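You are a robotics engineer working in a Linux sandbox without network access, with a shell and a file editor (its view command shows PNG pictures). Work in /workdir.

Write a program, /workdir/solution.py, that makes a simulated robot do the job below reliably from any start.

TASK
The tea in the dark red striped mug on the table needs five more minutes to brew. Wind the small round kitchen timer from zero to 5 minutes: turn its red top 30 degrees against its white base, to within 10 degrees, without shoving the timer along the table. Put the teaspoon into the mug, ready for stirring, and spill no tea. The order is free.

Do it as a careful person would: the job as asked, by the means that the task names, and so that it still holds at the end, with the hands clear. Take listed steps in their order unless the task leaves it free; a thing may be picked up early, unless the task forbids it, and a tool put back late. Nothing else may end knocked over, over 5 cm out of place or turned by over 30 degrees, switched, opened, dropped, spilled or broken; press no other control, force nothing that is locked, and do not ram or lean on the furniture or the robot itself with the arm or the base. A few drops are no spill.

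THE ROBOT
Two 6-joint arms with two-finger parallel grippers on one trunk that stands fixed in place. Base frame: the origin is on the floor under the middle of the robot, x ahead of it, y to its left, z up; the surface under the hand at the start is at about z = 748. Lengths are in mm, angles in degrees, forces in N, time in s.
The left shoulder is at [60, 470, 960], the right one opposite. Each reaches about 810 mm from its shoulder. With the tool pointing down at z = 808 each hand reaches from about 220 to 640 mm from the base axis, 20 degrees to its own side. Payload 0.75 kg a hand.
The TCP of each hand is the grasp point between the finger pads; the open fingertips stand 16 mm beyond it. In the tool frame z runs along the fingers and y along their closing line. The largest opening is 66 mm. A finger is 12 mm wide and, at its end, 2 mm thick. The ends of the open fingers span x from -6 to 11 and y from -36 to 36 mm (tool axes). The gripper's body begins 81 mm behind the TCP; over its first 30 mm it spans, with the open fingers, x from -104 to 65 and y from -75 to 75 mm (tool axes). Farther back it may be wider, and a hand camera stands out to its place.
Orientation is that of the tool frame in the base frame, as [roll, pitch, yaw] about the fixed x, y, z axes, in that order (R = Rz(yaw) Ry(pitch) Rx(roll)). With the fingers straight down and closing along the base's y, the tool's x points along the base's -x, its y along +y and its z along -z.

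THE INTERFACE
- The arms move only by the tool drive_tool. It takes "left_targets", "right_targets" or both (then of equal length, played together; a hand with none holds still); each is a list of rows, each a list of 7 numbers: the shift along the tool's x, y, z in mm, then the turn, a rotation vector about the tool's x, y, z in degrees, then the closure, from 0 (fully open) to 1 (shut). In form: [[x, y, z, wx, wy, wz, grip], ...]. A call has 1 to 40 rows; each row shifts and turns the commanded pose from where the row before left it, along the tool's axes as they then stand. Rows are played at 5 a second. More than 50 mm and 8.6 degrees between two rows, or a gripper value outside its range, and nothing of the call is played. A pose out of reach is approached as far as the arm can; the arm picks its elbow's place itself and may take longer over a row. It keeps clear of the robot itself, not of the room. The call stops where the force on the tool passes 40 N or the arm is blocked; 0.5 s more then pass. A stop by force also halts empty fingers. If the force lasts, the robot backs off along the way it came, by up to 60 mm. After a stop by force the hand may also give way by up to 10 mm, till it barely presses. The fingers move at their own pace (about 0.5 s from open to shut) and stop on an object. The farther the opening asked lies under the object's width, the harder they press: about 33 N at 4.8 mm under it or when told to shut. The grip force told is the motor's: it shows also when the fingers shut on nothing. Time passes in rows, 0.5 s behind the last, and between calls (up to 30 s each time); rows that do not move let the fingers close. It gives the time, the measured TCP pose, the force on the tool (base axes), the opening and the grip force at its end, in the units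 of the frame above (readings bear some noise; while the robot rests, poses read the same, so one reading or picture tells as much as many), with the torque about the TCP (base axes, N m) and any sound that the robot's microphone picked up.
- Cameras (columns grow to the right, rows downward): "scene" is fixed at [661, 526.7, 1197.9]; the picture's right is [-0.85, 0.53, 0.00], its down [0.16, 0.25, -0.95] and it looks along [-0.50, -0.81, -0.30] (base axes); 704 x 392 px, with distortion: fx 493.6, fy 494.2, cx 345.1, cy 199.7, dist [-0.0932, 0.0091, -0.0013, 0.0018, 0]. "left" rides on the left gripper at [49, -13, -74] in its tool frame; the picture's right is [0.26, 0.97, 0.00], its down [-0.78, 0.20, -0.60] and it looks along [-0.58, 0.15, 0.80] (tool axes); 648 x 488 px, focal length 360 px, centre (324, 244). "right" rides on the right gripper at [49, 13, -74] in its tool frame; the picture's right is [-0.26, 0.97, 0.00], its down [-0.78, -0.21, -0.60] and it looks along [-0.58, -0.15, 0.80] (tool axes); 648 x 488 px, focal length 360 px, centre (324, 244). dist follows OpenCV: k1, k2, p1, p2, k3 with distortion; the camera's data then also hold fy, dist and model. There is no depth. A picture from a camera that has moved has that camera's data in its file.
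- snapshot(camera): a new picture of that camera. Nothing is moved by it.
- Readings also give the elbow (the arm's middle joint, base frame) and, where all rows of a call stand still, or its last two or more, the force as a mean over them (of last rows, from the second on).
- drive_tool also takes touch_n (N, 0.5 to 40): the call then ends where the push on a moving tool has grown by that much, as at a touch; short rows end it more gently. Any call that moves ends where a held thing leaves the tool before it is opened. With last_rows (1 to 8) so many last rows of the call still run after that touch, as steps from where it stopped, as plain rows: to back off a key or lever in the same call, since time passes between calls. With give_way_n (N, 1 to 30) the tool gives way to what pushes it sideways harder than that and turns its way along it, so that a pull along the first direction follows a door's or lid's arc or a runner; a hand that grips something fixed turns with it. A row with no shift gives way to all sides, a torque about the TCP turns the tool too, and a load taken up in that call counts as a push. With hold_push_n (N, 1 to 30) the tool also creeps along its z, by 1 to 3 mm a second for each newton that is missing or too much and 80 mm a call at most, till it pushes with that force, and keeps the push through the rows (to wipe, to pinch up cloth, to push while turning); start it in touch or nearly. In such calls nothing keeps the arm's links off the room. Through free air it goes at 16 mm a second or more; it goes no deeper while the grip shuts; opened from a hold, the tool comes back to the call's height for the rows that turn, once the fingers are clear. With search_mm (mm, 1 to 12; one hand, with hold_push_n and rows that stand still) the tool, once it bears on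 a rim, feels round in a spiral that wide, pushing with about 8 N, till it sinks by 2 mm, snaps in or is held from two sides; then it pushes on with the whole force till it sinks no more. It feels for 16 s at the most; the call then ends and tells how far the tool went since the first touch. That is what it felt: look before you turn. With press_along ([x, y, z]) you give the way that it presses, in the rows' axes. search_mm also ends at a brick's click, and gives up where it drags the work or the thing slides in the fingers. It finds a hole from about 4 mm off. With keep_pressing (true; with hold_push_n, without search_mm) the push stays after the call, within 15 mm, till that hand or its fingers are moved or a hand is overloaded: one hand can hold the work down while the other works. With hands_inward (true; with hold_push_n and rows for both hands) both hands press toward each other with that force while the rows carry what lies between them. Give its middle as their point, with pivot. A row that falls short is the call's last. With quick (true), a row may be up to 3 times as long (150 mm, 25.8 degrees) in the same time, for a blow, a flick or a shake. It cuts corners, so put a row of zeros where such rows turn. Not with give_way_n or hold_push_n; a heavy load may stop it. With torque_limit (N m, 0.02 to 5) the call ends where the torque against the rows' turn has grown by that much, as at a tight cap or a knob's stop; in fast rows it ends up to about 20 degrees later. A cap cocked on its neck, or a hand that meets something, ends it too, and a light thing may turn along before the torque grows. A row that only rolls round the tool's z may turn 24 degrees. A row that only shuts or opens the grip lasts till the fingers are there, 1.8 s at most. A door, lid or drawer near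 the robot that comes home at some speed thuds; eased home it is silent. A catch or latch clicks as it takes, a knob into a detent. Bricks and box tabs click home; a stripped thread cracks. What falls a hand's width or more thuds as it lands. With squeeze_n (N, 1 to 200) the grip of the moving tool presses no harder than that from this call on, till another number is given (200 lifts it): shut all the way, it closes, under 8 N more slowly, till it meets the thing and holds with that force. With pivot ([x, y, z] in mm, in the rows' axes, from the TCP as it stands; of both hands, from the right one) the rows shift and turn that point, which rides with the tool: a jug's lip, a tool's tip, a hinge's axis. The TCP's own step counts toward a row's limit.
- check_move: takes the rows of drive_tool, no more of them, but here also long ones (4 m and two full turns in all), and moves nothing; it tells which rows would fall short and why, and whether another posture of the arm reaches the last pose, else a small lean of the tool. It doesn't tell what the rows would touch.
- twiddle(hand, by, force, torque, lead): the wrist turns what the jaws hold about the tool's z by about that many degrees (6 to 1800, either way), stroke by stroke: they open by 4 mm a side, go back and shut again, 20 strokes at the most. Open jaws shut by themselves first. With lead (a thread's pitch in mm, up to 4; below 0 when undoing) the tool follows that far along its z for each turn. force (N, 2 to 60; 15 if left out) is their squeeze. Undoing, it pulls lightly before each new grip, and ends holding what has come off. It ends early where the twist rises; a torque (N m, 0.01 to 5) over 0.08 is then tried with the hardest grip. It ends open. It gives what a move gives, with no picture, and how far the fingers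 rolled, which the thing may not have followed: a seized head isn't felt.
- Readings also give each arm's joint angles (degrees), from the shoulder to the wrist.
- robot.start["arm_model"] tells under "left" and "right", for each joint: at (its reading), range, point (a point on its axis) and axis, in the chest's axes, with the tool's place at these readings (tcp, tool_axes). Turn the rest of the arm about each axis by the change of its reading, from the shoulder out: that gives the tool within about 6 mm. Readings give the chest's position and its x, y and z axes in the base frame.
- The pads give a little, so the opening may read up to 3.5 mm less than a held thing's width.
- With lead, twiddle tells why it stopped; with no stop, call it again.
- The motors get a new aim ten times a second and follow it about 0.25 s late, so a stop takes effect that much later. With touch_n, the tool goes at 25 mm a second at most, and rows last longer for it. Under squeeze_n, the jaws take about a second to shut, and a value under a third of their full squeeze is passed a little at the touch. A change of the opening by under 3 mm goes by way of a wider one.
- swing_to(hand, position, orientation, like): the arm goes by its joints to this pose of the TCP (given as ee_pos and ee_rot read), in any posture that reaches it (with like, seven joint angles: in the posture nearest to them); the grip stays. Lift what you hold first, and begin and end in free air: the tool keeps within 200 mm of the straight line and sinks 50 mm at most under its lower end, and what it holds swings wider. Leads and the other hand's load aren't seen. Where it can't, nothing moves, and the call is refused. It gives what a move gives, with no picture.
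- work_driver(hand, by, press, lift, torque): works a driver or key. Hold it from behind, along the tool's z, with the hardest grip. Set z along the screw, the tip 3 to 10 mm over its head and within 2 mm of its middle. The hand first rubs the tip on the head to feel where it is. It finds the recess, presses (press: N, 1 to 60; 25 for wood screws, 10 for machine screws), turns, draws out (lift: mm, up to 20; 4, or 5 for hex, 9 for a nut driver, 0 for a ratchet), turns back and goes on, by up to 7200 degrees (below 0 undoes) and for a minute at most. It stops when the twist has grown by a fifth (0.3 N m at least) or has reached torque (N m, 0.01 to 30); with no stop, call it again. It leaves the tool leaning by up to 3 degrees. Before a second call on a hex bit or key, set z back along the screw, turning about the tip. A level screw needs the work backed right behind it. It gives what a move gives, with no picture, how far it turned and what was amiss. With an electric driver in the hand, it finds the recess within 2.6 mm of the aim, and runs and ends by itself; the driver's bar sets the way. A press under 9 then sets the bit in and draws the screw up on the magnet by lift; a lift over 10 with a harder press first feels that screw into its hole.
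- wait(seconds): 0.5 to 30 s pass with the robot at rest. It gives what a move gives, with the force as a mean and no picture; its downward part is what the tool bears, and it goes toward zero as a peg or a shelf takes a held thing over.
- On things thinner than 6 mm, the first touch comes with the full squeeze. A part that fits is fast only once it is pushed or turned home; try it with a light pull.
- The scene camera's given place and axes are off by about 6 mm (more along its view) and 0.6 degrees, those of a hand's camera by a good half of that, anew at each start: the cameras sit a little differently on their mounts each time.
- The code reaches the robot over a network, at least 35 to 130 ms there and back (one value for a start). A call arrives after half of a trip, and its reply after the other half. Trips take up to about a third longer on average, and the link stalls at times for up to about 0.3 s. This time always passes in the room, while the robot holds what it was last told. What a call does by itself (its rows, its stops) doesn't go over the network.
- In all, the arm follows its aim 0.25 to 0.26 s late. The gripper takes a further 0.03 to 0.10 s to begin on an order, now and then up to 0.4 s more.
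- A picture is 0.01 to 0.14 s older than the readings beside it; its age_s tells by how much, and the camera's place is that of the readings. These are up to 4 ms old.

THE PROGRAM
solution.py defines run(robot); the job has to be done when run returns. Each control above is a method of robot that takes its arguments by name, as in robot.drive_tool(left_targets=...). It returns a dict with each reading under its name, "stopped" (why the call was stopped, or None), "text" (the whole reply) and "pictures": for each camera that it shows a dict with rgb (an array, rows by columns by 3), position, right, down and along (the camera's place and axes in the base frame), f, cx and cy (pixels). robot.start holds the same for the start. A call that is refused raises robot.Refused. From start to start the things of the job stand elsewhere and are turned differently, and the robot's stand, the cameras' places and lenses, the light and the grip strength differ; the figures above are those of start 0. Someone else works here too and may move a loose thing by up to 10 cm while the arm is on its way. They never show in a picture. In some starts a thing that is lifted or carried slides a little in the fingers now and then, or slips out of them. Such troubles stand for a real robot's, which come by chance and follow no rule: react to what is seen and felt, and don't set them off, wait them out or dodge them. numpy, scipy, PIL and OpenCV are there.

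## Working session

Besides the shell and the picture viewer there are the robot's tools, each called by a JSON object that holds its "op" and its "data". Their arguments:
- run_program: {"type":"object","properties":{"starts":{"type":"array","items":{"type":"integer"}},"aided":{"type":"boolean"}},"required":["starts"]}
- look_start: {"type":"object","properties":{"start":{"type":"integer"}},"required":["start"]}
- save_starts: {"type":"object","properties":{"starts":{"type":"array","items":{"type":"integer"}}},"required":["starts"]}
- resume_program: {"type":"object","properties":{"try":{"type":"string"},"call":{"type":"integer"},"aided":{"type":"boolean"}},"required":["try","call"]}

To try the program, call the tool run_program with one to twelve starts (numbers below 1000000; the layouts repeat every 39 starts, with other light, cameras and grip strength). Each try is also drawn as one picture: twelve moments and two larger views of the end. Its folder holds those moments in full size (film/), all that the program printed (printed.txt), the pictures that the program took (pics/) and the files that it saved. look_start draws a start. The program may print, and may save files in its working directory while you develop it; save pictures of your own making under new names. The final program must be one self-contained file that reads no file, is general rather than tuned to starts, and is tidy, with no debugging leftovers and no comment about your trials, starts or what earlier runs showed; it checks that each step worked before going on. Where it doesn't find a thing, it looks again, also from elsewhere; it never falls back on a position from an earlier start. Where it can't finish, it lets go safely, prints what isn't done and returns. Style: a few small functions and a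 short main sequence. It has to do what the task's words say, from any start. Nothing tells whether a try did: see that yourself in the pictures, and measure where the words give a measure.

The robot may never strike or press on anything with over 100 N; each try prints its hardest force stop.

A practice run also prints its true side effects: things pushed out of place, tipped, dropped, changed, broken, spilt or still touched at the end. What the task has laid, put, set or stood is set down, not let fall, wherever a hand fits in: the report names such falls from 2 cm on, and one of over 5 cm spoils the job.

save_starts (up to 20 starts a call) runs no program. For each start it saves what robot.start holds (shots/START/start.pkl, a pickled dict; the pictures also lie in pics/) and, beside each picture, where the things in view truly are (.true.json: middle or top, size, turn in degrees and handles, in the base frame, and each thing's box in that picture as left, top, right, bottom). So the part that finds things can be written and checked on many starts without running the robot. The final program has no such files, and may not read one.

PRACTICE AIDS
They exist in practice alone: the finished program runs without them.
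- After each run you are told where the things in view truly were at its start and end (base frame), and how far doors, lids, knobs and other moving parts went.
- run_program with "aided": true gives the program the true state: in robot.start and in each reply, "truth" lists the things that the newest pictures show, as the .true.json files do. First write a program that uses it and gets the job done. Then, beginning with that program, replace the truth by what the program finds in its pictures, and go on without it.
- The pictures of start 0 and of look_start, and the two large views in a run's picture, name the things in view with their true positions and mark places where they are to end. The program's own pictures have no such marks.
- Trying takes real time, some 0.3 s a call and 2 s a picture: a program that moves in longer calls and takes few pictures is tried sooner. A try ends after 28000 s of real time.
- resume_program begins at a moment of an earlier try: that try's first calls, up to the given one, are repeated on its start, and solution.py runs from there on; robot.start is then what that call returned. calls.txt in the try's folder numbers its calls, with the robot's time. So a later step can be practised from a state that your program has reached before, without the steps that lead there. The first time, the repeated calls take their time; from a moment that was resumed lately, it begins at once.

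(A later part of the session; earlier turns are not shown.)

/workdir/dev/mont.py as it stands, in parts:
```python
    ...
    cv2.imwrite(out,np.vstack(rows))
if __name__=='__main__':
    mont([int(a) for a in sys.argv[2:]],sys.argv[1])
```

```bash
cd /workdir/runs/002_start0; ls . pics film; cut -c1-400 printed.txt | head -90; head -8 calls.txt | cut -c1-200
```

```text
.:
calls.txt
film
film.png
log.pkl
pics
printed.txt
solution.py

film:
00_0s.png
01_0s.png
02_5s.png
03_5s.png
04_5s.png
05_9s.png
06_9s.png
07_15s.png
08_15s.png
09_15s.png
10_19s.png
11_19s.png

pics:
000_left.json
000_left.png
000_right.json
000_right.png
000_scene.json
000_scene.png
002_left.json
002_left.png
004_left.json
004_left.png
006_left.json
006_left.png
008_left.json
008_left.png
013_left.json
013_left.png
015_left.json
015_left.png
016_scene.json
016_scene.png
start | t 0.0 stop None ['scene', 'right', 'left'] [289.9, 11.1, 1056.7] [179.4, -0.4, -180.0] [0.5, -0.4, -1.0] 66.1
['Refused', 'start']
[{'name': 'dial', 'centre': [319.0, 13.0, 796.0], 'moves': 'turns', 'axis': [0.0, 0.0, -1.0], 'pivot': [319.0, 13.0, 787.0], 'now': 0.0, 'shut_open': [0.0, 355.0]}, {'name': 'teaspoon', 'centre': [487.0, -168.0, 752.0], 'size': [135.0, 26.0, 8.0], 'yaw': -154.0, 'tilt': 0, 'foot_top_z': [748.0, 756.0]}, {'name': 'red mug', 'centre': [428.0, -288.0, 796.0], 'size': [115.0, 78.0, 95.0], 'yaw': -15.0
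to [ 319.   13. 1000.] | t 1.2 stop None [] [317.2, 11.7, 988.7] [178.7, -1.0, 180.0] [14.2, -25.3, 6.5] 66.1
clock: 1.2
left_ee_pos: [317.2, 11.7, 988.7]
left_ee_rot: [178.7, -1.0, 180.0]
left_wrist_force: [14.2, -25.3, 6.5]
left_torque: [0.3, 0.2, 0.04]
left_width: 66.1
left_grasp_force: 0.0
left_joint angles: [60.6, 38.3, 0.0, 46.0, 0.2, 97.4, 60.6]
left_elbow: [175.8, 264.3, 1159.6]
right_ee_pos: [307.3, -284.2, 1160.9]
right_ee_rot: [-179.7, -0.2, -179.9]
right_wrist_force: [2.6, 0.2, 2.4]
right_torque: [-0.05, 0.24, 0.05]
right_width: 66.0
right_grasp_force: 0.1
right_joint angles: [37.0, -6.3, 0.0, 77.6, -0.1, 109.0, 36.8]
right_elbow: [78.8, -453.9, 1262.7]
left joints allow a turn about the tool's z of: [230.0, -110.0]
chest position: [-0.0, 0.1, 959.9]
chest axes: [[1.0, 0.0, 0.0], [0.0, 1.0, 0.0], [0.0, 0.0, 1.0]]
dict_keys(['stopped', 'text', 'clock', 'left_ee_pos', 'left_ee_rot', 'left_wrist_force', 'left_torque', 'left_width', 'left_grasp_force', 'left_joint angles', 'left_elbow', 'right_ee_pos', 'right_ee_rot', 'right_wrist_force', 'right_torque', 'right_width', 'right_grasp_force', 'right_joint angles', 'right_elbow', "left joints allow a turn about the tool's z of", 'chest position', 'chest axes', 'tr
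snap | t None stop None ['left'] None None None None
taken
dict_keys(['stopped', 'text', 'taken', 'truth', 'pictures'])
to [319.  13. 920.] | t 2.4 stop None [] [317.1, 13.7, 911.9] [179.4, -0.6, 179.9] [9.3, -17.0, 1.5] 66.1
snap | t None stop None ['left'] None None None None
to [319.  13. 870.] | t 3.5 stop None [] [318.7, 10.9, 880.4] [-179.0, 0.4, 179.9] [0.9, -2.2, 5.4] 66.1
snap | t None stop None ['left'] None None None None
to [319.  13. 845.] | t 4.3 stop None [] [319.2, 10.1, 855.2] [-179.0, 0.4, 179.9] [1.0, -2.9, 5.6] 66.1
snap | t None stop None ['left'] None None None None
zero | t 5.3 stop None [] [319.4, 10.4, 854.1] [-179.0, 0.4, 180.0] [0.9, -1.6, 6.0] 66.1
wait | t 6.9 stop None [] [319.5, 10.7, 853.6] [-179.1, 0.3, 180.0] [-0.5, -1.6, 4.2] 66.1
zero | t 8.1 stop None [] [319.3, 11.1, 852.7] [-179.2, 0.4, 179.9] [-4.0, 5.7, 3.5] 32.9
snap | t None stop None ['left'] None None None None
zero | t 9.3 stop None [] [319.2, 11.3, 852.4] [-179.2, 0.3, 179.8] [0.5, -2.4, 4.7] 0.1
snap | t None stop None ['left'] None None None None
snap | t None stop None ['scene'] None None None None
step (2, 0, 0) | t 10.8 stop None [] [319.6, 11.5, 851.9] [-179.3, 0.4, 179.8] [-1.6, 4.3, 3.3] 65.9
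step (2, 0, 0) | t 11.5 stop None [] [317.5, 11.0, 851.3] [-179.4, 0.4, 179.8] [3.1, -4.3, 3.2] 65.9
step (2, 0, 0) | t 12.3 stop None [] [314.9, 12.8, 848.3] [-179.9, 0.1, 179.8] [5.7, -8.0, 3.2] 65.9
step (-2, 0, 0) | t 13.1 stop None [] [314.8, 12.9, 848.2] [-179.9, 0.1, 179.8] [-5.1, 10.5, -0.1] 65.9
step (-2, 0, 0) | t 13.8 stop None [] [314.9, 12.8, 848.2] [-179.9, 0.1, 179.8] [-9.8, 16.9, -1.0] 65.9
step (-2, 0, 0) | t 14.6 stop None [] [317.8, 12.7, 850.1] [-179.7, 0.2, 179.8] [-10.7, 17.4, -0.1] 65.9
step (0, 2, 0) | t 15.4 stop None [] [318.0, 12.8, 850.0] [-179.7, 0.2, 179.8] [1.3, -4.0, 3.5] 65.9
step (0, 2, 0) | t 16.1 stop None [] [317.9, 15.1, 847.5] [180.0, 0.0, 179.8] [3.4, -9.3, 2.7] 65.9
step (0, 2, 0) | t 16.9 stop None [] [317.6, 18.2, 843.9] [179.6, -0.2, 179.8] [6.3, -12.4, 1.2] 65.9
step (0, -2, 0) | t 17.7 stop None [] [317.6, 18.2, 843.8] [179.6, -0.2, 179.8] [-3.7, 7.1, -1.3] 65.9
step (0, -2, 0) | t 18.5 stop None [] [318.5, 16.1, 846.0] [-180.0, 0.0, 179.8] [-8.2, 15.8, -1.5] 65.9
step (0, -2, 0) | t 19.2 stop None [] [319.3, 14.6, 848.9] [-179.8, 0.1, 179.8] [-9.0, 17.9, -1.5] 65.9
{'stopped': None, 'text': "left hand would fall short: row 3 (row 3: the arm would meet the robot's body; short by 435.0 mm and 0.0 degrees; no clear posture reaches the last pose from here)", 'left hand would fall short': "row 3 (row 3: the arm would meet the robot's body; short by 435.0 mm and 0.0 degrees; no clear posture reaches the last pose from here)", 'truth': [{'name': 'dial', 'centre': [
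1 1.2 s drive_tool
2 1.2 s snapshot
3 2.4 s drive_tool
4 2.5 s snapshot
5 3.5 s drive_tool
6 3.5 s snapshot
7 4.3 s drive_tool
8 4.4 s snapshot
```

View /workdir/runs/002_start0/film.png

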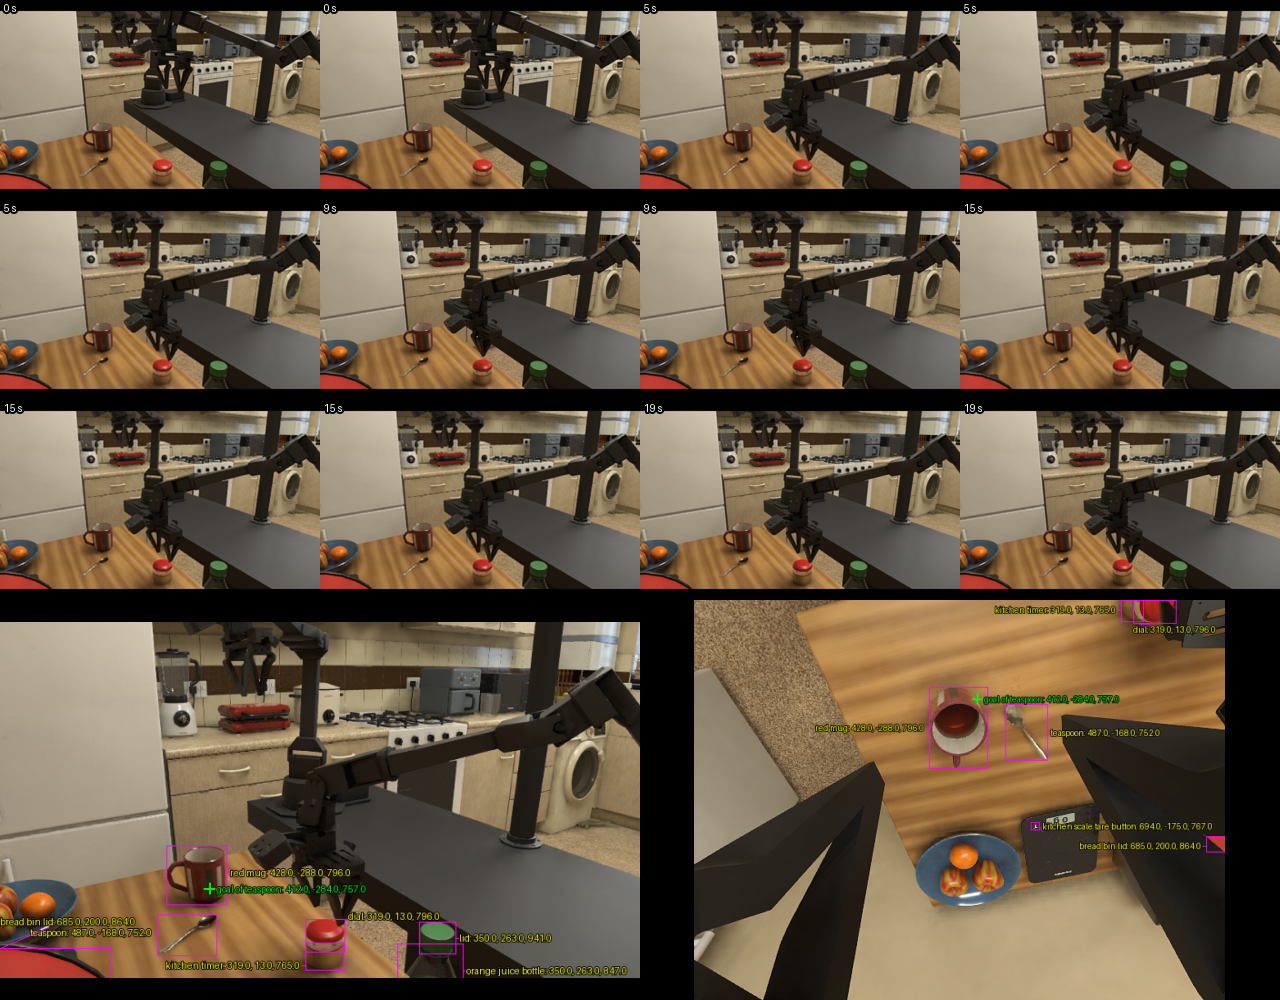

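```bash
cd /workdir; cat > dev/grid.py <<'E'
import sys,cv2,numpy as np,os
def grid(ims,cols):
    h=max(i.shape[0] for i in ims);w=max(i.shape[1] for i in ims)
    ims=[np.pad(i,((0,h-i.shape[0]),(0,w-i.shape[1]),(0,0))) for i in ims]
    while len(ims)%cols: ims.append(np.zeros_like(ims[0]))
    return np.vstack([np.hstack(ims[i:i+cols]) for i in range(0,len(ims),cols)])
if __name__=='__main__':
    out,cols,sc=sys.argv[1],int(sys.argv[2]),float(sys.argv[3])
    ims=[]
    for f in sys.argv[4:]:
        im=cv2.imread(f); im=cv2.resize(im,None,fx=sc,fy=sc,interpolation=cv2.INTER_AREA if sc<1 else cv2.INTER_CUBIC)
        cv2.putText(im,os.path.basename(f)[:-4],(4,14),0,0.5,(0,255,255),1); ims.append(im)
    cv2.imwrite(out,grid(ims,cols))
E
P=runs/002_start0/pics; python3 dev/grid.py dev/g.png 2 1 $P/004_left.png $P/008_left.png $P/013_left.png $P/015_left.png
python3 - <<'E'
import cv2,json,numpy as np,sys
sys.path.insert(0,'/workdir/dev')
from grid import grid
ims=[]
for i in [0,1,7,8,9,11,12,16]:
  for c in ['scene']:
    t={x['name']:x for x in json.load(open(f'/workdir/shots/{i}/pics/000_{c}.true.json'))['things']}
    b=t['dial'].get('box')
    if not b: continue
    im=cv2.imread(f'/workdir/shots/{i}/pics/000_{c}.png')
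    ims.append(cv2.resize(cv2.getRectSubPix(im,(70,70),((b[0]+b[2])/2,b[3])),None,fx=4,fy=4,interpolation=cv2.INTER_CUBIC))
cv2.imwrite('/workdir/dev/g2.png',grid(ims,4))
E
```

```text
(no output)
```

View /workdir/dev/g.png

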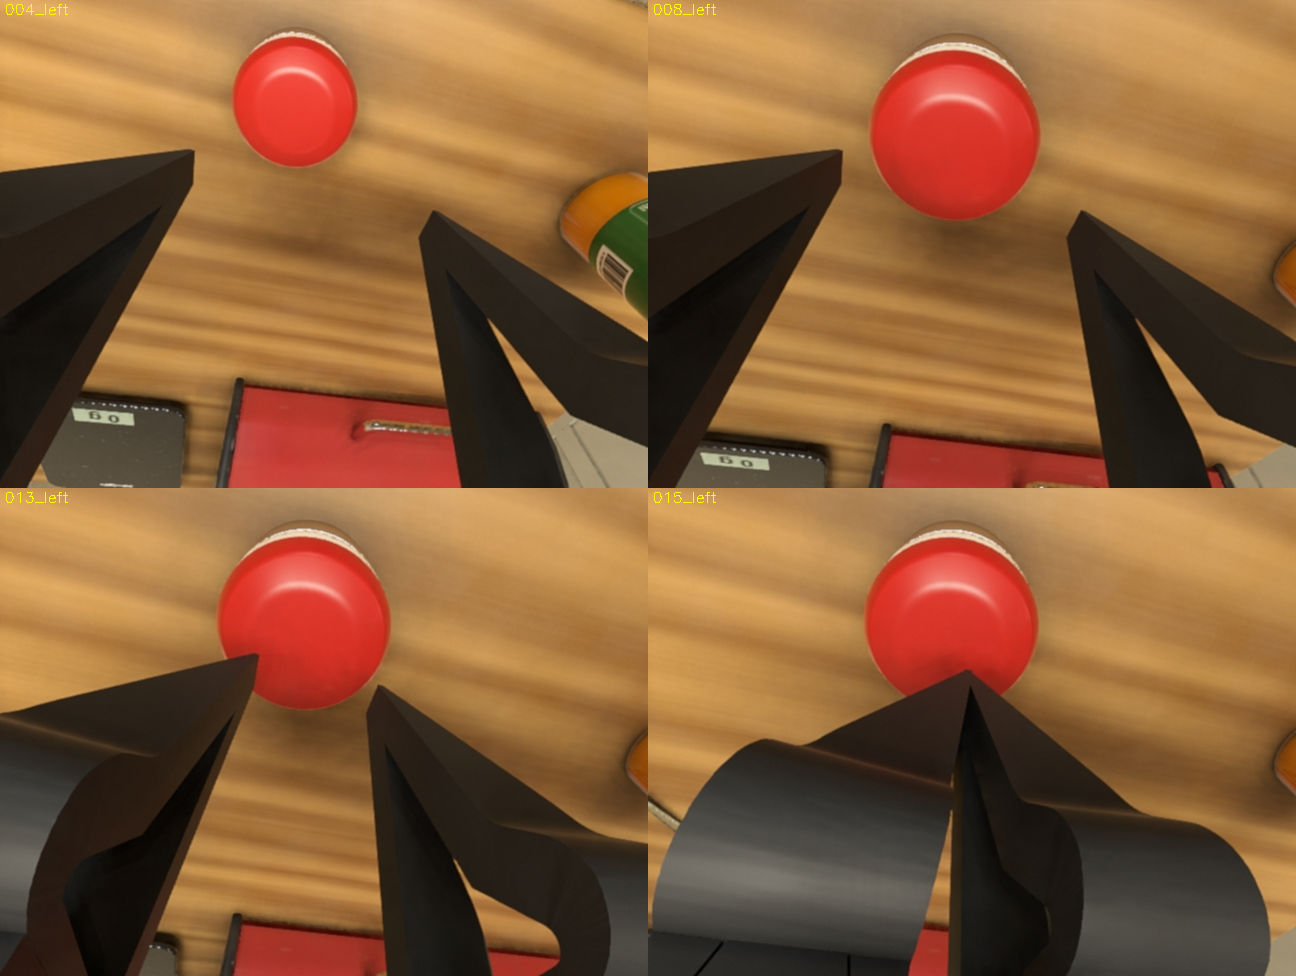

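View /workdir/dev/g2.png

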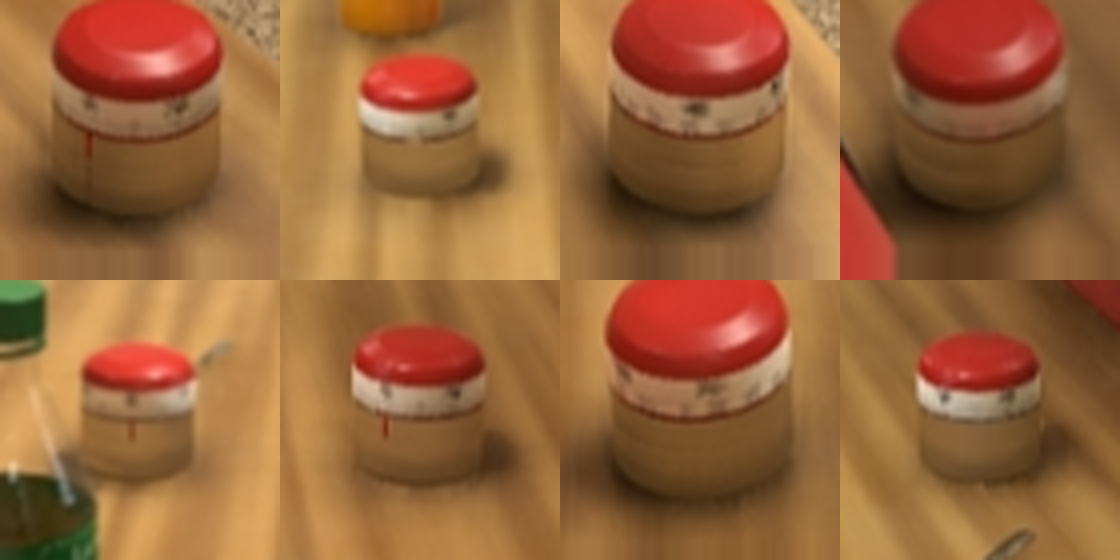

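```bash
cd /workdir; cat > solution.py <<'E'
import numpy as np, pickle, time
from scipy.spatial.transform import Rotation as Rot
LOG=[]
def pose(r,h): return np.array(r[h+'_ee_pos']),Rot.from_euler('xyz',r[h+'_ee_rot'],degrees=True)
def rows(p,R,p2,R2,g,n):
    rv=(R.inv()*R2).as_rotvec(degrees=True)
    out=[]
    for i in range(n):
        Ri=R*Rot.from_rotvec(rv*i/n,degrees=True)
        out.append([*map(float,Ri.inv().apply((p2-p)/n)),*map(float,rv/n),g])
    return out
def run(robot):
    r=robot.start
    rng=np.random.default_rng(0)
    D=Rot.from_euler('xyz',[180,0,180],degrees=True)
    cur={h:pose(r,h) for h in ['left','right']}
    mid={'left':np.array([400,150,1080.]),'right':np.array([400,-250,930.])}
    LOG.append(({h:(c[0],c[1].as_matrix()) for h,c in cur.items()},{k:v for k,v in r.items() if k!='pictures'}))
    for i in range(70):
        new={}
        for h in cur:
            if i==0: new[h]=cur[h]
            elif i%7==6: new[h]=cur[h]
            else: new[h]=(mid[h]+rng.uniform(-1,1,3)*[80,50,40],Rot.from_rotvec(rng.uniform(-1,1,3)*[12,12,25],degrees=True)*D)
        n=10 if i else 1
        a={h+'_targets':rows(*cur[h],*new[h],0,n)+[[0]*7]*(2 if i%2 else 0) for h in cur}
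        r=robot.drive_tool(**a)
        cur=new
        LOG.append(({h:(c[0],c[1].as_matrix()) for h,c in cur.items()},r))
        if r['stopped']: print(i,r['text'])
    pickle.dump(LOG,open('log.pkl','wb'))
E
```

```text
(no output)
```

{"op": "run_program", "data": {"starts": [0,1,2], "aided": true}}

```text
start 0: the program ran to its end; ended at 191 s after 70 calls; force stops 0; side effects: none; picture: runs/003_start0/film.png
truly, at the start (base frame, mm): dial middle [319.0, 13.0, 796.0], turned to 0.0 degrees (shut 0.0, open 355.0); teaspoon middle [487.0, -168.0, 752.0], turned -154.0 degrees; red mug middle [428.0, -288.0, 796.0], turned -15.0 degrees; lid middle [350.0, 263.0, 941.0], turned -90.0 degrees; kitchen timer middle [319.0, 13.0, 765.0], turned 115.0 degrees; orange juice bottle middle [350.0, 263.0, 847.0], turned -90.0 degrees
truly, at the end (base frame, mm): dial middle [319.0, 13.0, 796.0], turned to 0.0 degrees (shut 0.0, open 355.0); teaspoon middle [487.0, -168.0, 752.0], turned -154.0 degrees; red mug middle [428.0, -288.0, 796.0], turned -15.0 degrees; lid middle [350.0, 263.0, 941.0], turned -90.0 degrees; orange juice bottle middle [350.0, 263.0, 847.0], turned -90.0 degrees; kitchen timer middle [319.0, 13.0, 765.0], turned 115.0 degrees; bread bin lid middle [685.0, 200.0, 864.0], turned to -0.0 degrees (shut 0.0, open 78.0); satsuma middle [722.0, -340.0, 783.0], turned -8.0 degrees; fruit bowl middle [770.0, -340.0, 772.0], turned 90.0 degrees; apple middle [794.0, -302.0, 788.0], turned 33.0 degrees; apple middle [788.0, -378.0, 788.0], turned 86.0 degrees; kitchen scale middle [780.0, -120.0, 757.0], turned -90.0 degrees; bread bin middle [751.0, 200.0, 840.0], turned -90.0 degrees
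truly, parts that move: dial turns from 0 (shut) to 355 (open) degrees: 0 at the start, 0 to 0 on the way, 0 at the end; bread bin lid turns from 0 (shut) to 78 (open) degrees: -0 at the start, -0 to -0 on the way, -0 at the end; kitchen scale tare button slides from 0 (shut) to 2 (open) mm: -0 at the start, -0 to -0 on the way, -0 at the end

start 1: the program ran to its end; ended at 194 s after 70 calls; force stops 0; side effects: none; picture: runs/003_start1/film.png
truly, at the start (base frame, mm): dial middle [314.0, 33.0, 796.0], turned to 0.0 degrees (shut 0.0, open 355.0); teaspoon middle [497.0, -180.0, 752.0], turned 1.0 degrees; red mug middle [490.0, -355.0, 796.0], turned 146.0 degrees; lid middle [300.0, 261.0, 941.0], turned -90.0 degrees; kitchen timer middle [314.0, 33.0, 765.0], turned 149.0 degrees; orange juice bottle middle [300.0, 261.0, 847.0], turned -90.0 degrees; bread bin lid middle [635.0, 150.0, 864.0], turned to -0.0 degrees (shut 0.0, open 78.0)
truly, at the end (base frame, mm): dial middle [314.0, 33.0, 796.0], turned to 0.0 degrees (shut 0.0, open 355.0); teaspoon middle [497.0, -180.0, 752.0], turned 1.0 degrees; red mug middle [490.0, -355.0, 796.0], turned 146.0 degrees; lid middle [300.0, 261.0, 941.0], turned -90.0 degrees; kitchen scale tare button middle [644.0, -225.0, 767.0], slid to -0.0 (shut 0.0, open 2.0); bread bin lid middle [635.0, 150.0, 864.0], turned to -0.0 degrees (shut 0.0, open 78.0); satsuma middle [672.0, -390.0, 783.0], turned -8.0 degrees; orange juice bottle middle [300.0, 261.0, 847.0], turned -90.0 degrees; kitchen scale middle [730.0, -170.0, 757.0], turned -90.0 degrees; apple middle [744.0, -352.0, 788.0], turned 33.0 degrees; fruit bowl middle [720.0, -390.0, 772.0], turned 90.0 degrees; kitchen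 timer middle [314.0, 33.0, 765.0], turned 149.0 degrees; apple middle [738.0, -428.0, 788.0], turned 86.0 degrees; bread bin middle [701.0, 150.0, 840.0], turned -90.0 degrees
truly, parts that move: dial turns from 0 (shut) to 355 (open) degrees: 0 at the start, 0 to 0 on the way, 0 at the end; bread bin lid turns from 0 (shut) to 78 (open) degrees: -0 at the start, -0 to -0 on the way, -0 at the end; kitchen scale tare button slides from 0 (shut) to 2 (open) mm: -0 at the start, -0 to -0 on the way, -0 at the end

start 2: the program ran to its end; ended at 193 s after 70 calls; force stops 0; side effects: none; picture: runs/003_start2/film.png
truly, at the start (base frame, mm): dial middle [456.0, -23.0, 796.0], turned to 0.0 degrees (shut 0.0, open 355.0); teaspoon middle [352.0, -337.0, 752.0], turned 75.0 degrees; red mug middle [493.0, -196.0, 796.0], turned -85.0 degrees; lid middle [300.0, 284.0, 941.0], turned -90.0 degrees; kitchen timer middle [456.0, -23.0, 765.0], turned 138.0 degrees; orange juice bottle middle [300.0, 284.0, 847.0], turned -90.0 degrees; bread bin lid middle [635.0, 200.0, 864.0], turned to -0.0 degrees (shut 0.0, open 78.0); satsuma middle [672.0, -340.0, 783.0], turned -8.0 degrees
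truly, at the end (base frame, mm): dial middle [456.0, -23.0, 796.0], turned to 0.0 degrees (shut 0.0, open 355.0); teaspoon middle [352.0, -337.0, 752.0], turned 75.0 degrees; red mug middle [493.0, -196.0, 796.0], turned -85.0 degrees; lid middle [300.0, 284.0, 941.0], turned -90.0 degrees; kitchen scale tare button middle [644.0, -175.0, 767.0], slid to -0.0 (shut 0.0, open 2.0); kitchen timer middle [456.0, -23.0, 765.0], turned 138.0 degrees; satsuma middle [672.0, -340.0, 783.0], turned -8.0 degrees; bread bin lid middle [635.0, 200.0, 864.0], turned to -0.0 degrees (shut 0.0, open 78.0); orange juice bottle middle [300.0, 284.0, 847.0], turned -90.0 degrees; fruit bowl middle [720.0, -340.0, 772.0], turned 90.0 degrees; apple middle [744.0, -302.0, 788.0], turned 33.0 degrees; apple middle [738.0, -378.0, 788.0], turned 86.0 degrees; kitchen scale middle [730.0, -120.0, 757.0], turned -90.0 degrees; bread bin middle [701.0, 200.0, 840.0], turned -90.0 degrees
truly, parts that move: dial turns from 0 (shut) to 355 (open) degrees: 0 at the start, 0 to 0 on the way, 0 at the end; bread bin lid turns from 0 (shut) to 78 (open) degrees: -0 at the start, -0 to -0 on the way, -0 at the end; kitchen scale tare button slides from 0 (shut) to 2 (open) mm: -0 at the start, -0 to -0 on the way, -0 at the end
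```

```bash
cd /workdir; cat > dev/kin.py <<'E'
import numpy as np
from scipy.spatial.transform import Rotation as Rot
J=[0,1,3,4,5,6]
class Kin:
    def __init__(s,start,h):
        m=start['arm_model'][h]; c=np.array(start['chest position'])
        s.at=np.array(m['at'])[J]; s.axis=np.array(m['axis'])[J]; s.pt=np.array(m['point'])[J]+c
        s.axis/=np.linalg.norm(s.axis,axis=1)[:,None]
        s.tcp=np.array(m['tcp'])+c; s.R0=Rot.from_matrix(np.array(m['tool_axes']).T).as_matrix(); s.rng=np.array(m['range'])[J]
    def fk(s,q,jac=False):
        R=np.eye(3);t=np.zeros(3);A=[];P=[]
        for a,p,d in zip(s.axis,s.pt,np.radians(q-s.at)):
            A.append(R@a);P.append(R@p+t)
            r=Rot.from_rotvec(a*d).as_matrix()
            t=t+R@(p-r@p);R=R@r
        p=R@s.tcp+t
        if jac:
            A=np.array(A);return p,R@s.R0,np.vstack([np.cross(A,p-np.array(P)).T*np.pi/180,A.T])
        return p,R@s.R0
    def ik(s,p,R,q):
        q=np.array(q,float)
        for i in range(30):
            p0,R0,Jm=s.fk(q,True)
            e=np.r_[p-p0,Rot.from_matrix(R@R0.T).as_rotvec(degrees=True)]
            if abs(e).max()<1e-4:break
            d=np.linalg.solve(Jm,e); q+=d*min(1,20/abs(d).max())
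        return q
def pose(r,h): return np.array(r[h+'_ee_pos']),Rot.from_euler('xyz',r[h+'_ee_rot'],degrees=True).as_matrix()
E
cat > dev/a1.py <<'E'
import pickle,sys
from kin import *
np.set_printoptions(precision=2,suppress=True,linewidth=200)
for st in [0,1,2]:
  L=pickle.load(open(f'/workdir/runs/003_start{st}/log.pkl','rb'))
  for h in ['left','right']:
    k=Kin(L[0][1],h); qp=None;E=[];DQ=[];FE=[]
    for i,(c,r) in enumerate(L):
        q=np.array(r[h+'_joint angles'])[J]
        p,R=pose(r,h); pf,Rf=k.fk(q)
        qm=k.ik(p,R,q); qc=k.ik(*c[h],q)
        if qp is not None:
            if st==0 and h=='right' and i<30: print(i,p-pf,'dq',qm-qp,'err',qc-qm)
            E.append(qc-qm);DQ.append(qm-qp);FE.append(p-pf)
        qp=qm
    E=np.array(E);DQ=np.array(DQ)
    print(st,h,'fk err',np.mean(FE,0),np.std(FE,0))
    for j in range(6):
        a=E[DQ[:,j]>1,j];b=E[DQ[:,j]<-1,j]
        print('  j',j,'pos %.2f+-%.2f neg %.2f+-%.2f'%(a.mean(),a.std(),b.mean(),b.std()))
E
cd dev; python3 a1.py
```

```text
0 left fk err [-0.03 -0.15  0.11] [0.22 0.25 0.34]
  j 0 pos 2.30+-0.86 neg 2.61+-1.03
  j 1 pos 9.30+-7.03 neg 4.82+-3.36
  j 2 pos -17.82+-7.81 neg -21.60+-14.20
  j 3 pos -10.71+-2.81 neg -11.43+-1.41
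  j 4 pos 22.49+-8.24 neg 22.83+-6.05
  j 5 pos -6.25+-3.49 neg -4.83+-3.95
1 [-0.08 -0.18 -0.15] dq [ 0.03 -0.    0.    0.   -0.    0.03] err [-0.03  0.   -0.   -0.    0.   -0.03]
2 [-0.05 -0.06 -0.12] dq [ -8.75  22.63  15.13  13.52 -38.87  11.29] err [ 0.13  0.43  0.29  0.24 -0.52  0.47]
3 [-0.27 -0.02 -0.06] dq [  5.78  -0.04   5.67 -12.6    0.96 -11.56] err [ 3.34 -0.47  4.28 -6.34 -1.11 -4.33]
4 [ 0.19 -0.01  0.07] dq [-5.1   0.01  0.05  4.53 -4.73  0.64] err [-1.75  0.95 -0.25  0.14 -4.03 -3.02]
5 [-0.02  0.34  0.19] dq [  0.16  -7.01   7.49   1.1   -7.19 -15.78] err [-2.09 -0.51  0.96  0.78 -4.48 -4.33]
6 [-0.33 -0.06  0.12] dq [ 3.34 -7.96  8.29 -5.52 -0.4  34.31] err [-2.5  -0.51  1.88  0.48 -5.22 -4.13]
7 [-0.09  0.1   0.04] dq [-0.01 -0.02  0.02  0.03  0.14 -0.02] err [-2.48 -0.48  1.86  0.44 -5.37 -4.11]
8 [-0.58 -0.24 -0.17] dq [ 14.04  14.93 -20.24  -5.46  21.43 -27.89] err [-1.26  0.42  1.71 -1.67 -4.76 -2.11]
9 [-0.31  0.28  0.26] dq [-17.19   6.83 -16.04   4.81   2.46 -11.67] err [-1.65  0.31  0.41 -0.11 -3.91 -2.91]
10 [-0.18 -0.2   0.23] dq [  0.16  12.31  -7.6   11.75   2.24 -10.12] err [-0.97  1.14 -1.27 -0.38 -1.98 -2.9 ]
11 [-0.08 -0.08 -0.06] dq [  5.79  -8.91  12.57 -10.95 -11.34   8.62] err [-1.29 -1.87  1.29 -0.75 -4.18 -2.43]
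12 [-0.28 -0.19 -0.14] dq [ -2.7    0.22 -12.6   -2.41  24.98  40.58] err [-1.38  0.14  0.84 -0.89 -3.76 -2.29]
13 [ 0.13  0.27 -0.1 ] dq [ -3.6   -0.83  15.55  -2.05 -21.49 -26.73] err [-1.68 -1.02  0.42 -0.46 -4.26 -2.74]
14 [ 0.1  -0.1  -0.17] dq [-0.02 -0.12  0.15 -0.05 -0.12  0.01] err [-1.66 -0.9   0.26 -0.41 -4.14 -2.75]
15 [-0.21  0.07 -0.2 ] dq [-3.68  0.37 -9.44  9.85  8.49 14.32] err [-1.37  1.01 -0.63  0.02 -2.84 -2.4 ]
16 [-0.23  0.07  0.  ] dq [ 15.61 -25.82  44.39  -5.9  -29.39 -10.95] err [-2.59 -0.21  2.3  -0.38 -6.11 -3.91]
17 [-0.11  0.17  0.07] dq [  2.12  14.61 -31.33  -6.65  19.9   -4.15] err [-1.44  0.07  1.63 -1.04 -4.43 -2.29]
18 [-0.1  -0.38  0.03] dq [-15.37  13.16 -17.22  20.02  11.5  -12.43] err [-1.26  0.64 -0.02 -0.06 -2.64 -3.46]
19 [ 0.22 -0.1   0.4 ] dq [ 14.49 -16.    26.52 -16.67 -21.    27.59] err [-1.58 -1.62  2.35 -0.91 -5.15 -2.17]
20 [ 0.04 -0.35 -0.05] dq [-10.56  19.29 -27.39  -0.    21.02   5.13] err [-1.28  0.89 -0.58 -0.59 -2.99 -2.01]
21 [ 0.05 -0.49 -0.39] dq [-0.04  0.02 -0.07  0.06 -0.03 -0.04] err [-1.24  0.87 -0.51 -0.65 -2.96 -1.97]
22 [-0.08 -0.12  0.04] dq [  8.17 -29.7   48.91  -0.25 -36.31  -0.14] err [-2.52  0.02  1.73 -0.03 -6.15 -3.59]
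23 [-0.15 -0.02  0.19] dq [-4.79 -5.12 -6.01  5.13 18.62  2.72] err [-3.24 -1.08  0.55  0.46 -2.42 -3.13]
24 [0.05 0.4  0.01] dq [  3.7    7.75  -0.32   5.47 -10.09 -39.72] err [-2.56  0.63  0.92  0.23 -2.7  -3.47]
25 [-0.07  0.14  0.41] dq [ -2.43  13.96 -16.92  -2.58  -0.28  31.42] err [-2.52  0.72 -0.17  0.43 -2.57 -2.68]
26 [ 0.32 -0.16  0.17] dq [ -0.92   6.93 -22.21  -3.31  30.04   6.33] err [-2.07  0.1   0.12 -0.43 -1.77 -1.88]
27 [ 0.22 -0.45 -0.08] dq [ -2.24   2.31   5.74   5.53 -10.68 -41.19] err [-2.07  0.35  0.7  -0.05 -2.31 -2.72]
28 [-0.14  0.14  0.01] dq [-0.01  0.04  0.18  0.   -0.21 -0.04] err [-2.06  0.31  0.52 -0.05 -2.1  -2.68]
29 [-0.07  0.27  0.58] dq [-3.61 -8.04  4.35 -4.66 -5.87  7.88] err [-2.36 -1.96  0.82  0.36 -2.67 -2.56]
0 right fk err [-0.04 -0.06  0.07] [0.19 0.23 0.28]
  j 0 pos -1.89+-1.27 neg -2.22+-0.77
  j 1 pos 0.48+-0.34 neg -1.26+-0.68
  j 2 pos 1.28+-0.89 neg 0.16+-0.75
  j 3 pos 0.29+-0.43 neg -0.41+-1.25
  j 4 pos -2.49+-0.94 neg -3.17+-1.21
  j 5 pos -2.43+-0.86 neg -3.16+-0.68
1 left fk err [-0.11 -0.04 -0.18] [0.23 0.23 0.33]
  j 0 pos 0.12+-0.97 neg 0.75+-1.11
  j 1 pos 10.89+-7.08 neg 5.93+-4.29
  j 2 pos -17.91+-9.38 neg -23.20+-13.75
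  j 3 pos -6.01+-1.64 neg -6.21+-1.46
  j 4 pos 19.20+-7.41 neg 18.37+-5.95
  j 5 pos -9.67+-3.05 neg -8.67+-3.56
1 right fk err [-0.12 -0.07 -0.2 ] [0.24 0.24 0.28]
  j 0 pos 0.98+-1.01 neg 0.96+-0.86
  j 1 pos 0.28+-0.49 neg -1.59+-0.60
  j 2 pos 1.93+-1.25 neg 1.22+-1.21
  j 3 pos -2.75+-0.80 neg -3.01+-0.87
  j 4 pos -0.22+-1.16 neg -0.32+-1.24
  j 5 pos -3.59+-0.97 neg -4.13+-0.68
2 left fk err [0.21 0.11 0.04] [0.22 0.22 0.31]
  j 0 pos 1.03+-1.00 neg 1.46+-1.14
  j 1 pos 10.89+-6.97 neg 5.60+-3.34
  j 2 pos -17.40+-7.85 neg -23.06+-13.93
  j 3 pos -7.94+-1.91 neg -8.12+-1.52
  j 4 pos 20.74+-7.81 neg 20.06+-5.94
  j 5 pos -9.17+-3.51 neg -8.00+-3.86
2 right fk err [ 0.11  0.22 -0.  ] [0.21 0.26 0.28]
  j 0 pos 0.00+-1.10 neg -0.14+-0.72
  j 1 pos 0.30+-0.42 neg -1.46+-0.58
  j 2 pos 1.91+-1.07 neg 0.96+-1.02
  j 3 pos -1.55+-0.57 neg -1.93+-0.97
  j 4 pos -1.02+-1.02 neg -1.45+-1.22
  j 5 pos -3.22+-0.85 neg -3.88+-0.73
```

```bash
cd /workdir/dev; python3 - <<'E'
import pickle
L=pickle.load(open(f'/workdir/runs/003_start0/log.pkl','rb'))
base=set(L[1][1].keys())
for i,(c,r) in enumerate(L[1:25],1):
    print(i,r['clock'],{k:r[k] for k in r if k not in base and 'allow' not in k},r['left_joint angles'])
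E
```

```text
1 0.8 {} [63.3, 38.2, 0.0, 32.8, 0.1, 109.7, 63.3]
2 3.7 {} [37.9, 27.3, 0.0, 57.7, 13.7, 92.6, 59.7]
3 5.7 {'left hand out of reach, approached as far as the arm can': 'row 7 (row 7: the arm is stretched; short by 8.0 mm and 2.0 degrees)'} [37.9, 45.6, 0.0, 15.1, 14.7, 118.0, 54.4]
4 7.3 {'left hand out of reach, approached as far as the arm can': 'row 5 (row 5: the arm is stretched; short by 4.0 mm and 2.0 degrees)'} [40.5, 45.5, 0.0, 16.6, 8.0, 122.5, 56.2]
5 9.8 {} [34.4, 13.7, 0.0, 74.1, 15.4, 86.3, 30.2]
6 12.8 {} [38.3, 8.4, 0.0, 83.5, 20.9, 85.8, 19.4]
7 15.4 {} [38.3, 8.4, 0.0, 83.6, 21.0, 85.8, 19.4]
8 18.4 {} [46.9, 21.2, 0.0, 68.8, 4.9, 79.3, 60.4]
9 20.9 {} [35.6, 13.2, 0.0, 81.3, 15.1, 80.1, 63.0]
10 23.9 {} [45.3, 14.4, 0.0, 71.7, -3.1, 87.8, 63.1]
11 26.5 {} [44.1, 8.0, 0.0, 80.8, 4.0, 88.0, 35.6]
12 29.4 {} [39.7, 5.2, 0.0, 90.6, 23.4, 76.4, 15.8]
13 32.0 {} [44.7, 12.5, 0.0, 70.1, 5.3, 84.5, 37.5]
14 35.0 {} [44.7, 12.6, 0.0, 69.8, 5.1, 84.7, 37.5]
15 37.6 {} [33.7, 29.9, 0.0, 55.1, 18.1, 92.0, 44.7]
16 40.6 {} [41.6, 17.6, 0.0, 80.3, 4.8, 80.4, 62.0]
17 43.4 {} [35.0, 30.6, 0.0, 44.8, 17.7, 88.0, 38.7]
18 46.3 {} [40.2, 33.5, 0.0, 45.3, -0.8, 95.8, 29.6]
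19 49.0 {} [38.6, 44.4, 0.0, 28.8, 11.0, 105.3, 29.1]
20 52.0 {} [47.1, 25.3, 0.0, 51.9, -1.3, 90.9, 66.6]
21 54.5 {} [47.2, 25.2, 0.0, 51.9, -1.4, 90.9, 66.6]
22 57.5 {} [34.6, 14.8, 0.0, 72.4, 18.8, 80.1, 50.9]
23 59.9 {'left hand out of reach, approached as far as the arm can': 'row 9 (row 9: the arm is stretched; short by 4.0 mm and 2.0 degrees)'} [34.7, 46.1, 0.0, 14.9, 15.0, 120.2, 32.6]
24 62.9 {} [39.1, 24.6, 0.0, 59.0, 12.4, 86.6, 63.9]
```

```bash
cd /workdir; sed -i "s/'left':np.array(\[400,150,1080.\])/'left':np.array([400,450,1000.])/; s/range(70)/range(60)/" solution.py
```

```text
(no output)
```

{"op": "run_program", "data": {"starts": [0,1,2], "aided": true}}

```text
start 0: the program ran to its end; ended at 165 s after 60 calls; force stops 0; side effects: none; picture: runs/004_start0/film.png
truly, at the start (base frame, mm): dial middle [319.0, 13.0, 796.0], turned to 0.0 degrees (shut 0.0, open 355.0); teaspoon middle [487.0, -168.0, 752.0], turned -154.0 degrees; red mug middle [428.0, -288.0, 796.0], turned -15.0 degrees; lid middle [350.0, 263.0, 941.0], turned -90.0 degrees; kitchen timer middle [319.0, 13.0, 765.0], turned 115.0 degrees; orange juice bottle middle [350.0, 263.0, 847.0], turned -90.0 degrees
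truly, at the end (base frame, mm): dial middle [319.0, 13.0, 796.0], turned to 0.0 degrees (shut 0.0, open 355.0); teaspoon middle [487.0, -168.0, 752.0], turned -154.0 degrees; red mug middle [428.0, -288.0, 796.0], turned -15.0 degrees; lid middle [350.0, 263.0, 941.0], turned -90.0 degrees; kitchen timer middle [319.0, 13.0, 765.0], turned 115.0 degrees; orange juice bottle middle [350.0, 263.0, 847.0], turned -90.0 degrees; kitchen scale tare button middle [694.0, -175.0, 767.0], slid to -0.0 (shut 0.0, open 2.0); satsuma middle [722.0, -340.0, 783.0], turned -8.0 degrees
truly, parts that move: dial turns from 0 (shut) to 355 (open) degrees: 0 at the start, 0 to 0 on the way, 0 at the end; kitchen scale tare button slides from 0 (shut) to 2 (open) mm: -0 at the start, -0 to -0 on the way, -0 at the end; bread bin lid turns from 0 (shut) to 78 (open) degrees: -0 at the start, -0 to -0 on the way, -0 at the end

start 1: the program ran to its end; ended at 167 s after 60 calls; force stops 0; side effects: none; picture: runs/004_start1/film.png
truly, at the start (base frame, mm): dial middle [314.0, 33.0, 796.0], turned to 0.0 degrees (shut 0.0, open 355.0); teaspoon middle [497.0, -180.0, 752.0], turned 1.0 degrees; red mug middle [490.0, -355.0, 796.0], turned 146.0 degrees; lid middle [300.0, 261.0, 941.0], turned -90.0 degrees; kitchen timer middle [314.0, 33.0, 765.0], turned 149.0 degrees; orange juice bottle middle [300.0, 261.0, 847.0], turned -90.0 degrees; bread bin lid middle [635.0, 150.0, 864.0], turned to -0.0 degrees (shut 0.0, open 78.0)
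truly, at the end (base frame, mm): dial middle [314.0, 33.0, 796.0], turned to 0.0 degrees (shut 0.0, open 355.0); teaspoon middle [497.0, -180.0, 752.0], turned 1.0 degrees; red mug middle [490.0, -355.0, 796.0], turned 146.0 degrees; lid middle [300.0, 261.0, 941.0], turned -90.0 degrees; orange juice bottle middle [300.0, 261.0, 847.0], turned -90.0 degrees; kitchen timer middle [314.0, 33.0, 765.0], turned 149.0 degrees; kitchen scale tare button middle [644.0, -225.0, 767.0], slid to -0.0 (shut 0.0, open 2.0); satsuma middle [672.0, -390.0, 783.0], turned -8.0 degrees; kitchen scale middle [730.0, -170.0, 757.0], turned -90.0 degrees; fruit bowl middle [720.0, -390.0, 772.0], turned 90.0 degrees; apple middle [744.0, -352.0, 788.0], turned 33.0 degrees
truly, parts that move: dial turns from 0 (shut) to 355 (open) degrees: 0 at the start, 0 to 0 on the way, 0 at the end; bread bin lid turns from 0 (shut) to 78 (open) degrees: -0 at the start, -0 to -0 on the way, -0 at the end; kitchen scale tare button slides from 0 (shut) to 2 (open) mm: -0 at the start, -0 to -0 on the way, -0 at the end

start 2: the program ran to its end; ended at 167 s after 60 calls; force stops 0; side effects: none; picture: runs/004_start2/film.png
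truly, at the start (base frame, mm): dial middle [456.0, -23.0, 796.0], turned to 0.0 degrees (shut 0.0, open 355.0); teaspoon middle [352.0, -337.0, 752.0], turned 75.0 degrees; red mug middle [493.0, -196.0, 796.0], turned -85.0 degrees; lid middle [300.0, 284.0, 941.0], turned -90.0 degrees; kitchen timer middle [456.0, -23.0, 765.0], turned 138.0 degrees; orange juice bottle middle [300.0, 284.0, 847.0], turned -90.0 degrees; bread bin lid middle [635.0, 200.0, 864.0], turned to -0.0 degrees (shut 0.0, open 78.0); satsuma middle [672.0, -340.0, 783.0], turned -8.0 degrees
truly, at the end (base frame, mm): dial middle [456.0, -23.0, 796.0], turned to 0.0 degrees (shut 0.0, open 355.0); teaspoon middle [352.0, -337.0, 752.0], turned 75.0 degrees; red mug middle [493.0, -196.0, 796.0], turned -85.0 degrees; lid middle [300.0, 284.0, 941.0], turned -90.0 degrees; orange juice bottle middle [300.0, 284.0, 847.0], turned -90.0 degrees; kitchen timer middle [456.0, -23.0, 765.0], turned 138.0 degrees; kitchen scale tare button middle [644.0, -175.0, 767.0], slid to -0.0 (shut 0.0, open 2.0); satsuma middle [672.0, -340.0, 783.0], turned -8.0 degrees; fruit bowl middle [720.0, -340.0, 772.0], turned 90.0 degrees; apple middle [744.0, -302.0, 788.0], turned 33.0 degrees; kitchen scale middle [730.0, -120.0, 757.0], turned -90.0 degrees; apple middle [738.0, -378.0, 788.0], turned 86.0 degrees; bread bin lid middle [635.0, 200.0, 864.0], turned to -0.0 degrees (shut 0.0, open 78.0)
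truly, parts that move: dial turns from 0 (shut) to 355 (open) degrees: 0 at the start, 0 to 0 on the way, 0 at the end; bread bin lid turns from 0 (shut) to 78 (open) degrees: -0 at the start, -0 to -0 on the way, -0 at the end; kitchen scale tare button slides from 0 (shut) to 2 (open) mm: -0 at the start, -0 to -0 on the way, -0 at the end
```

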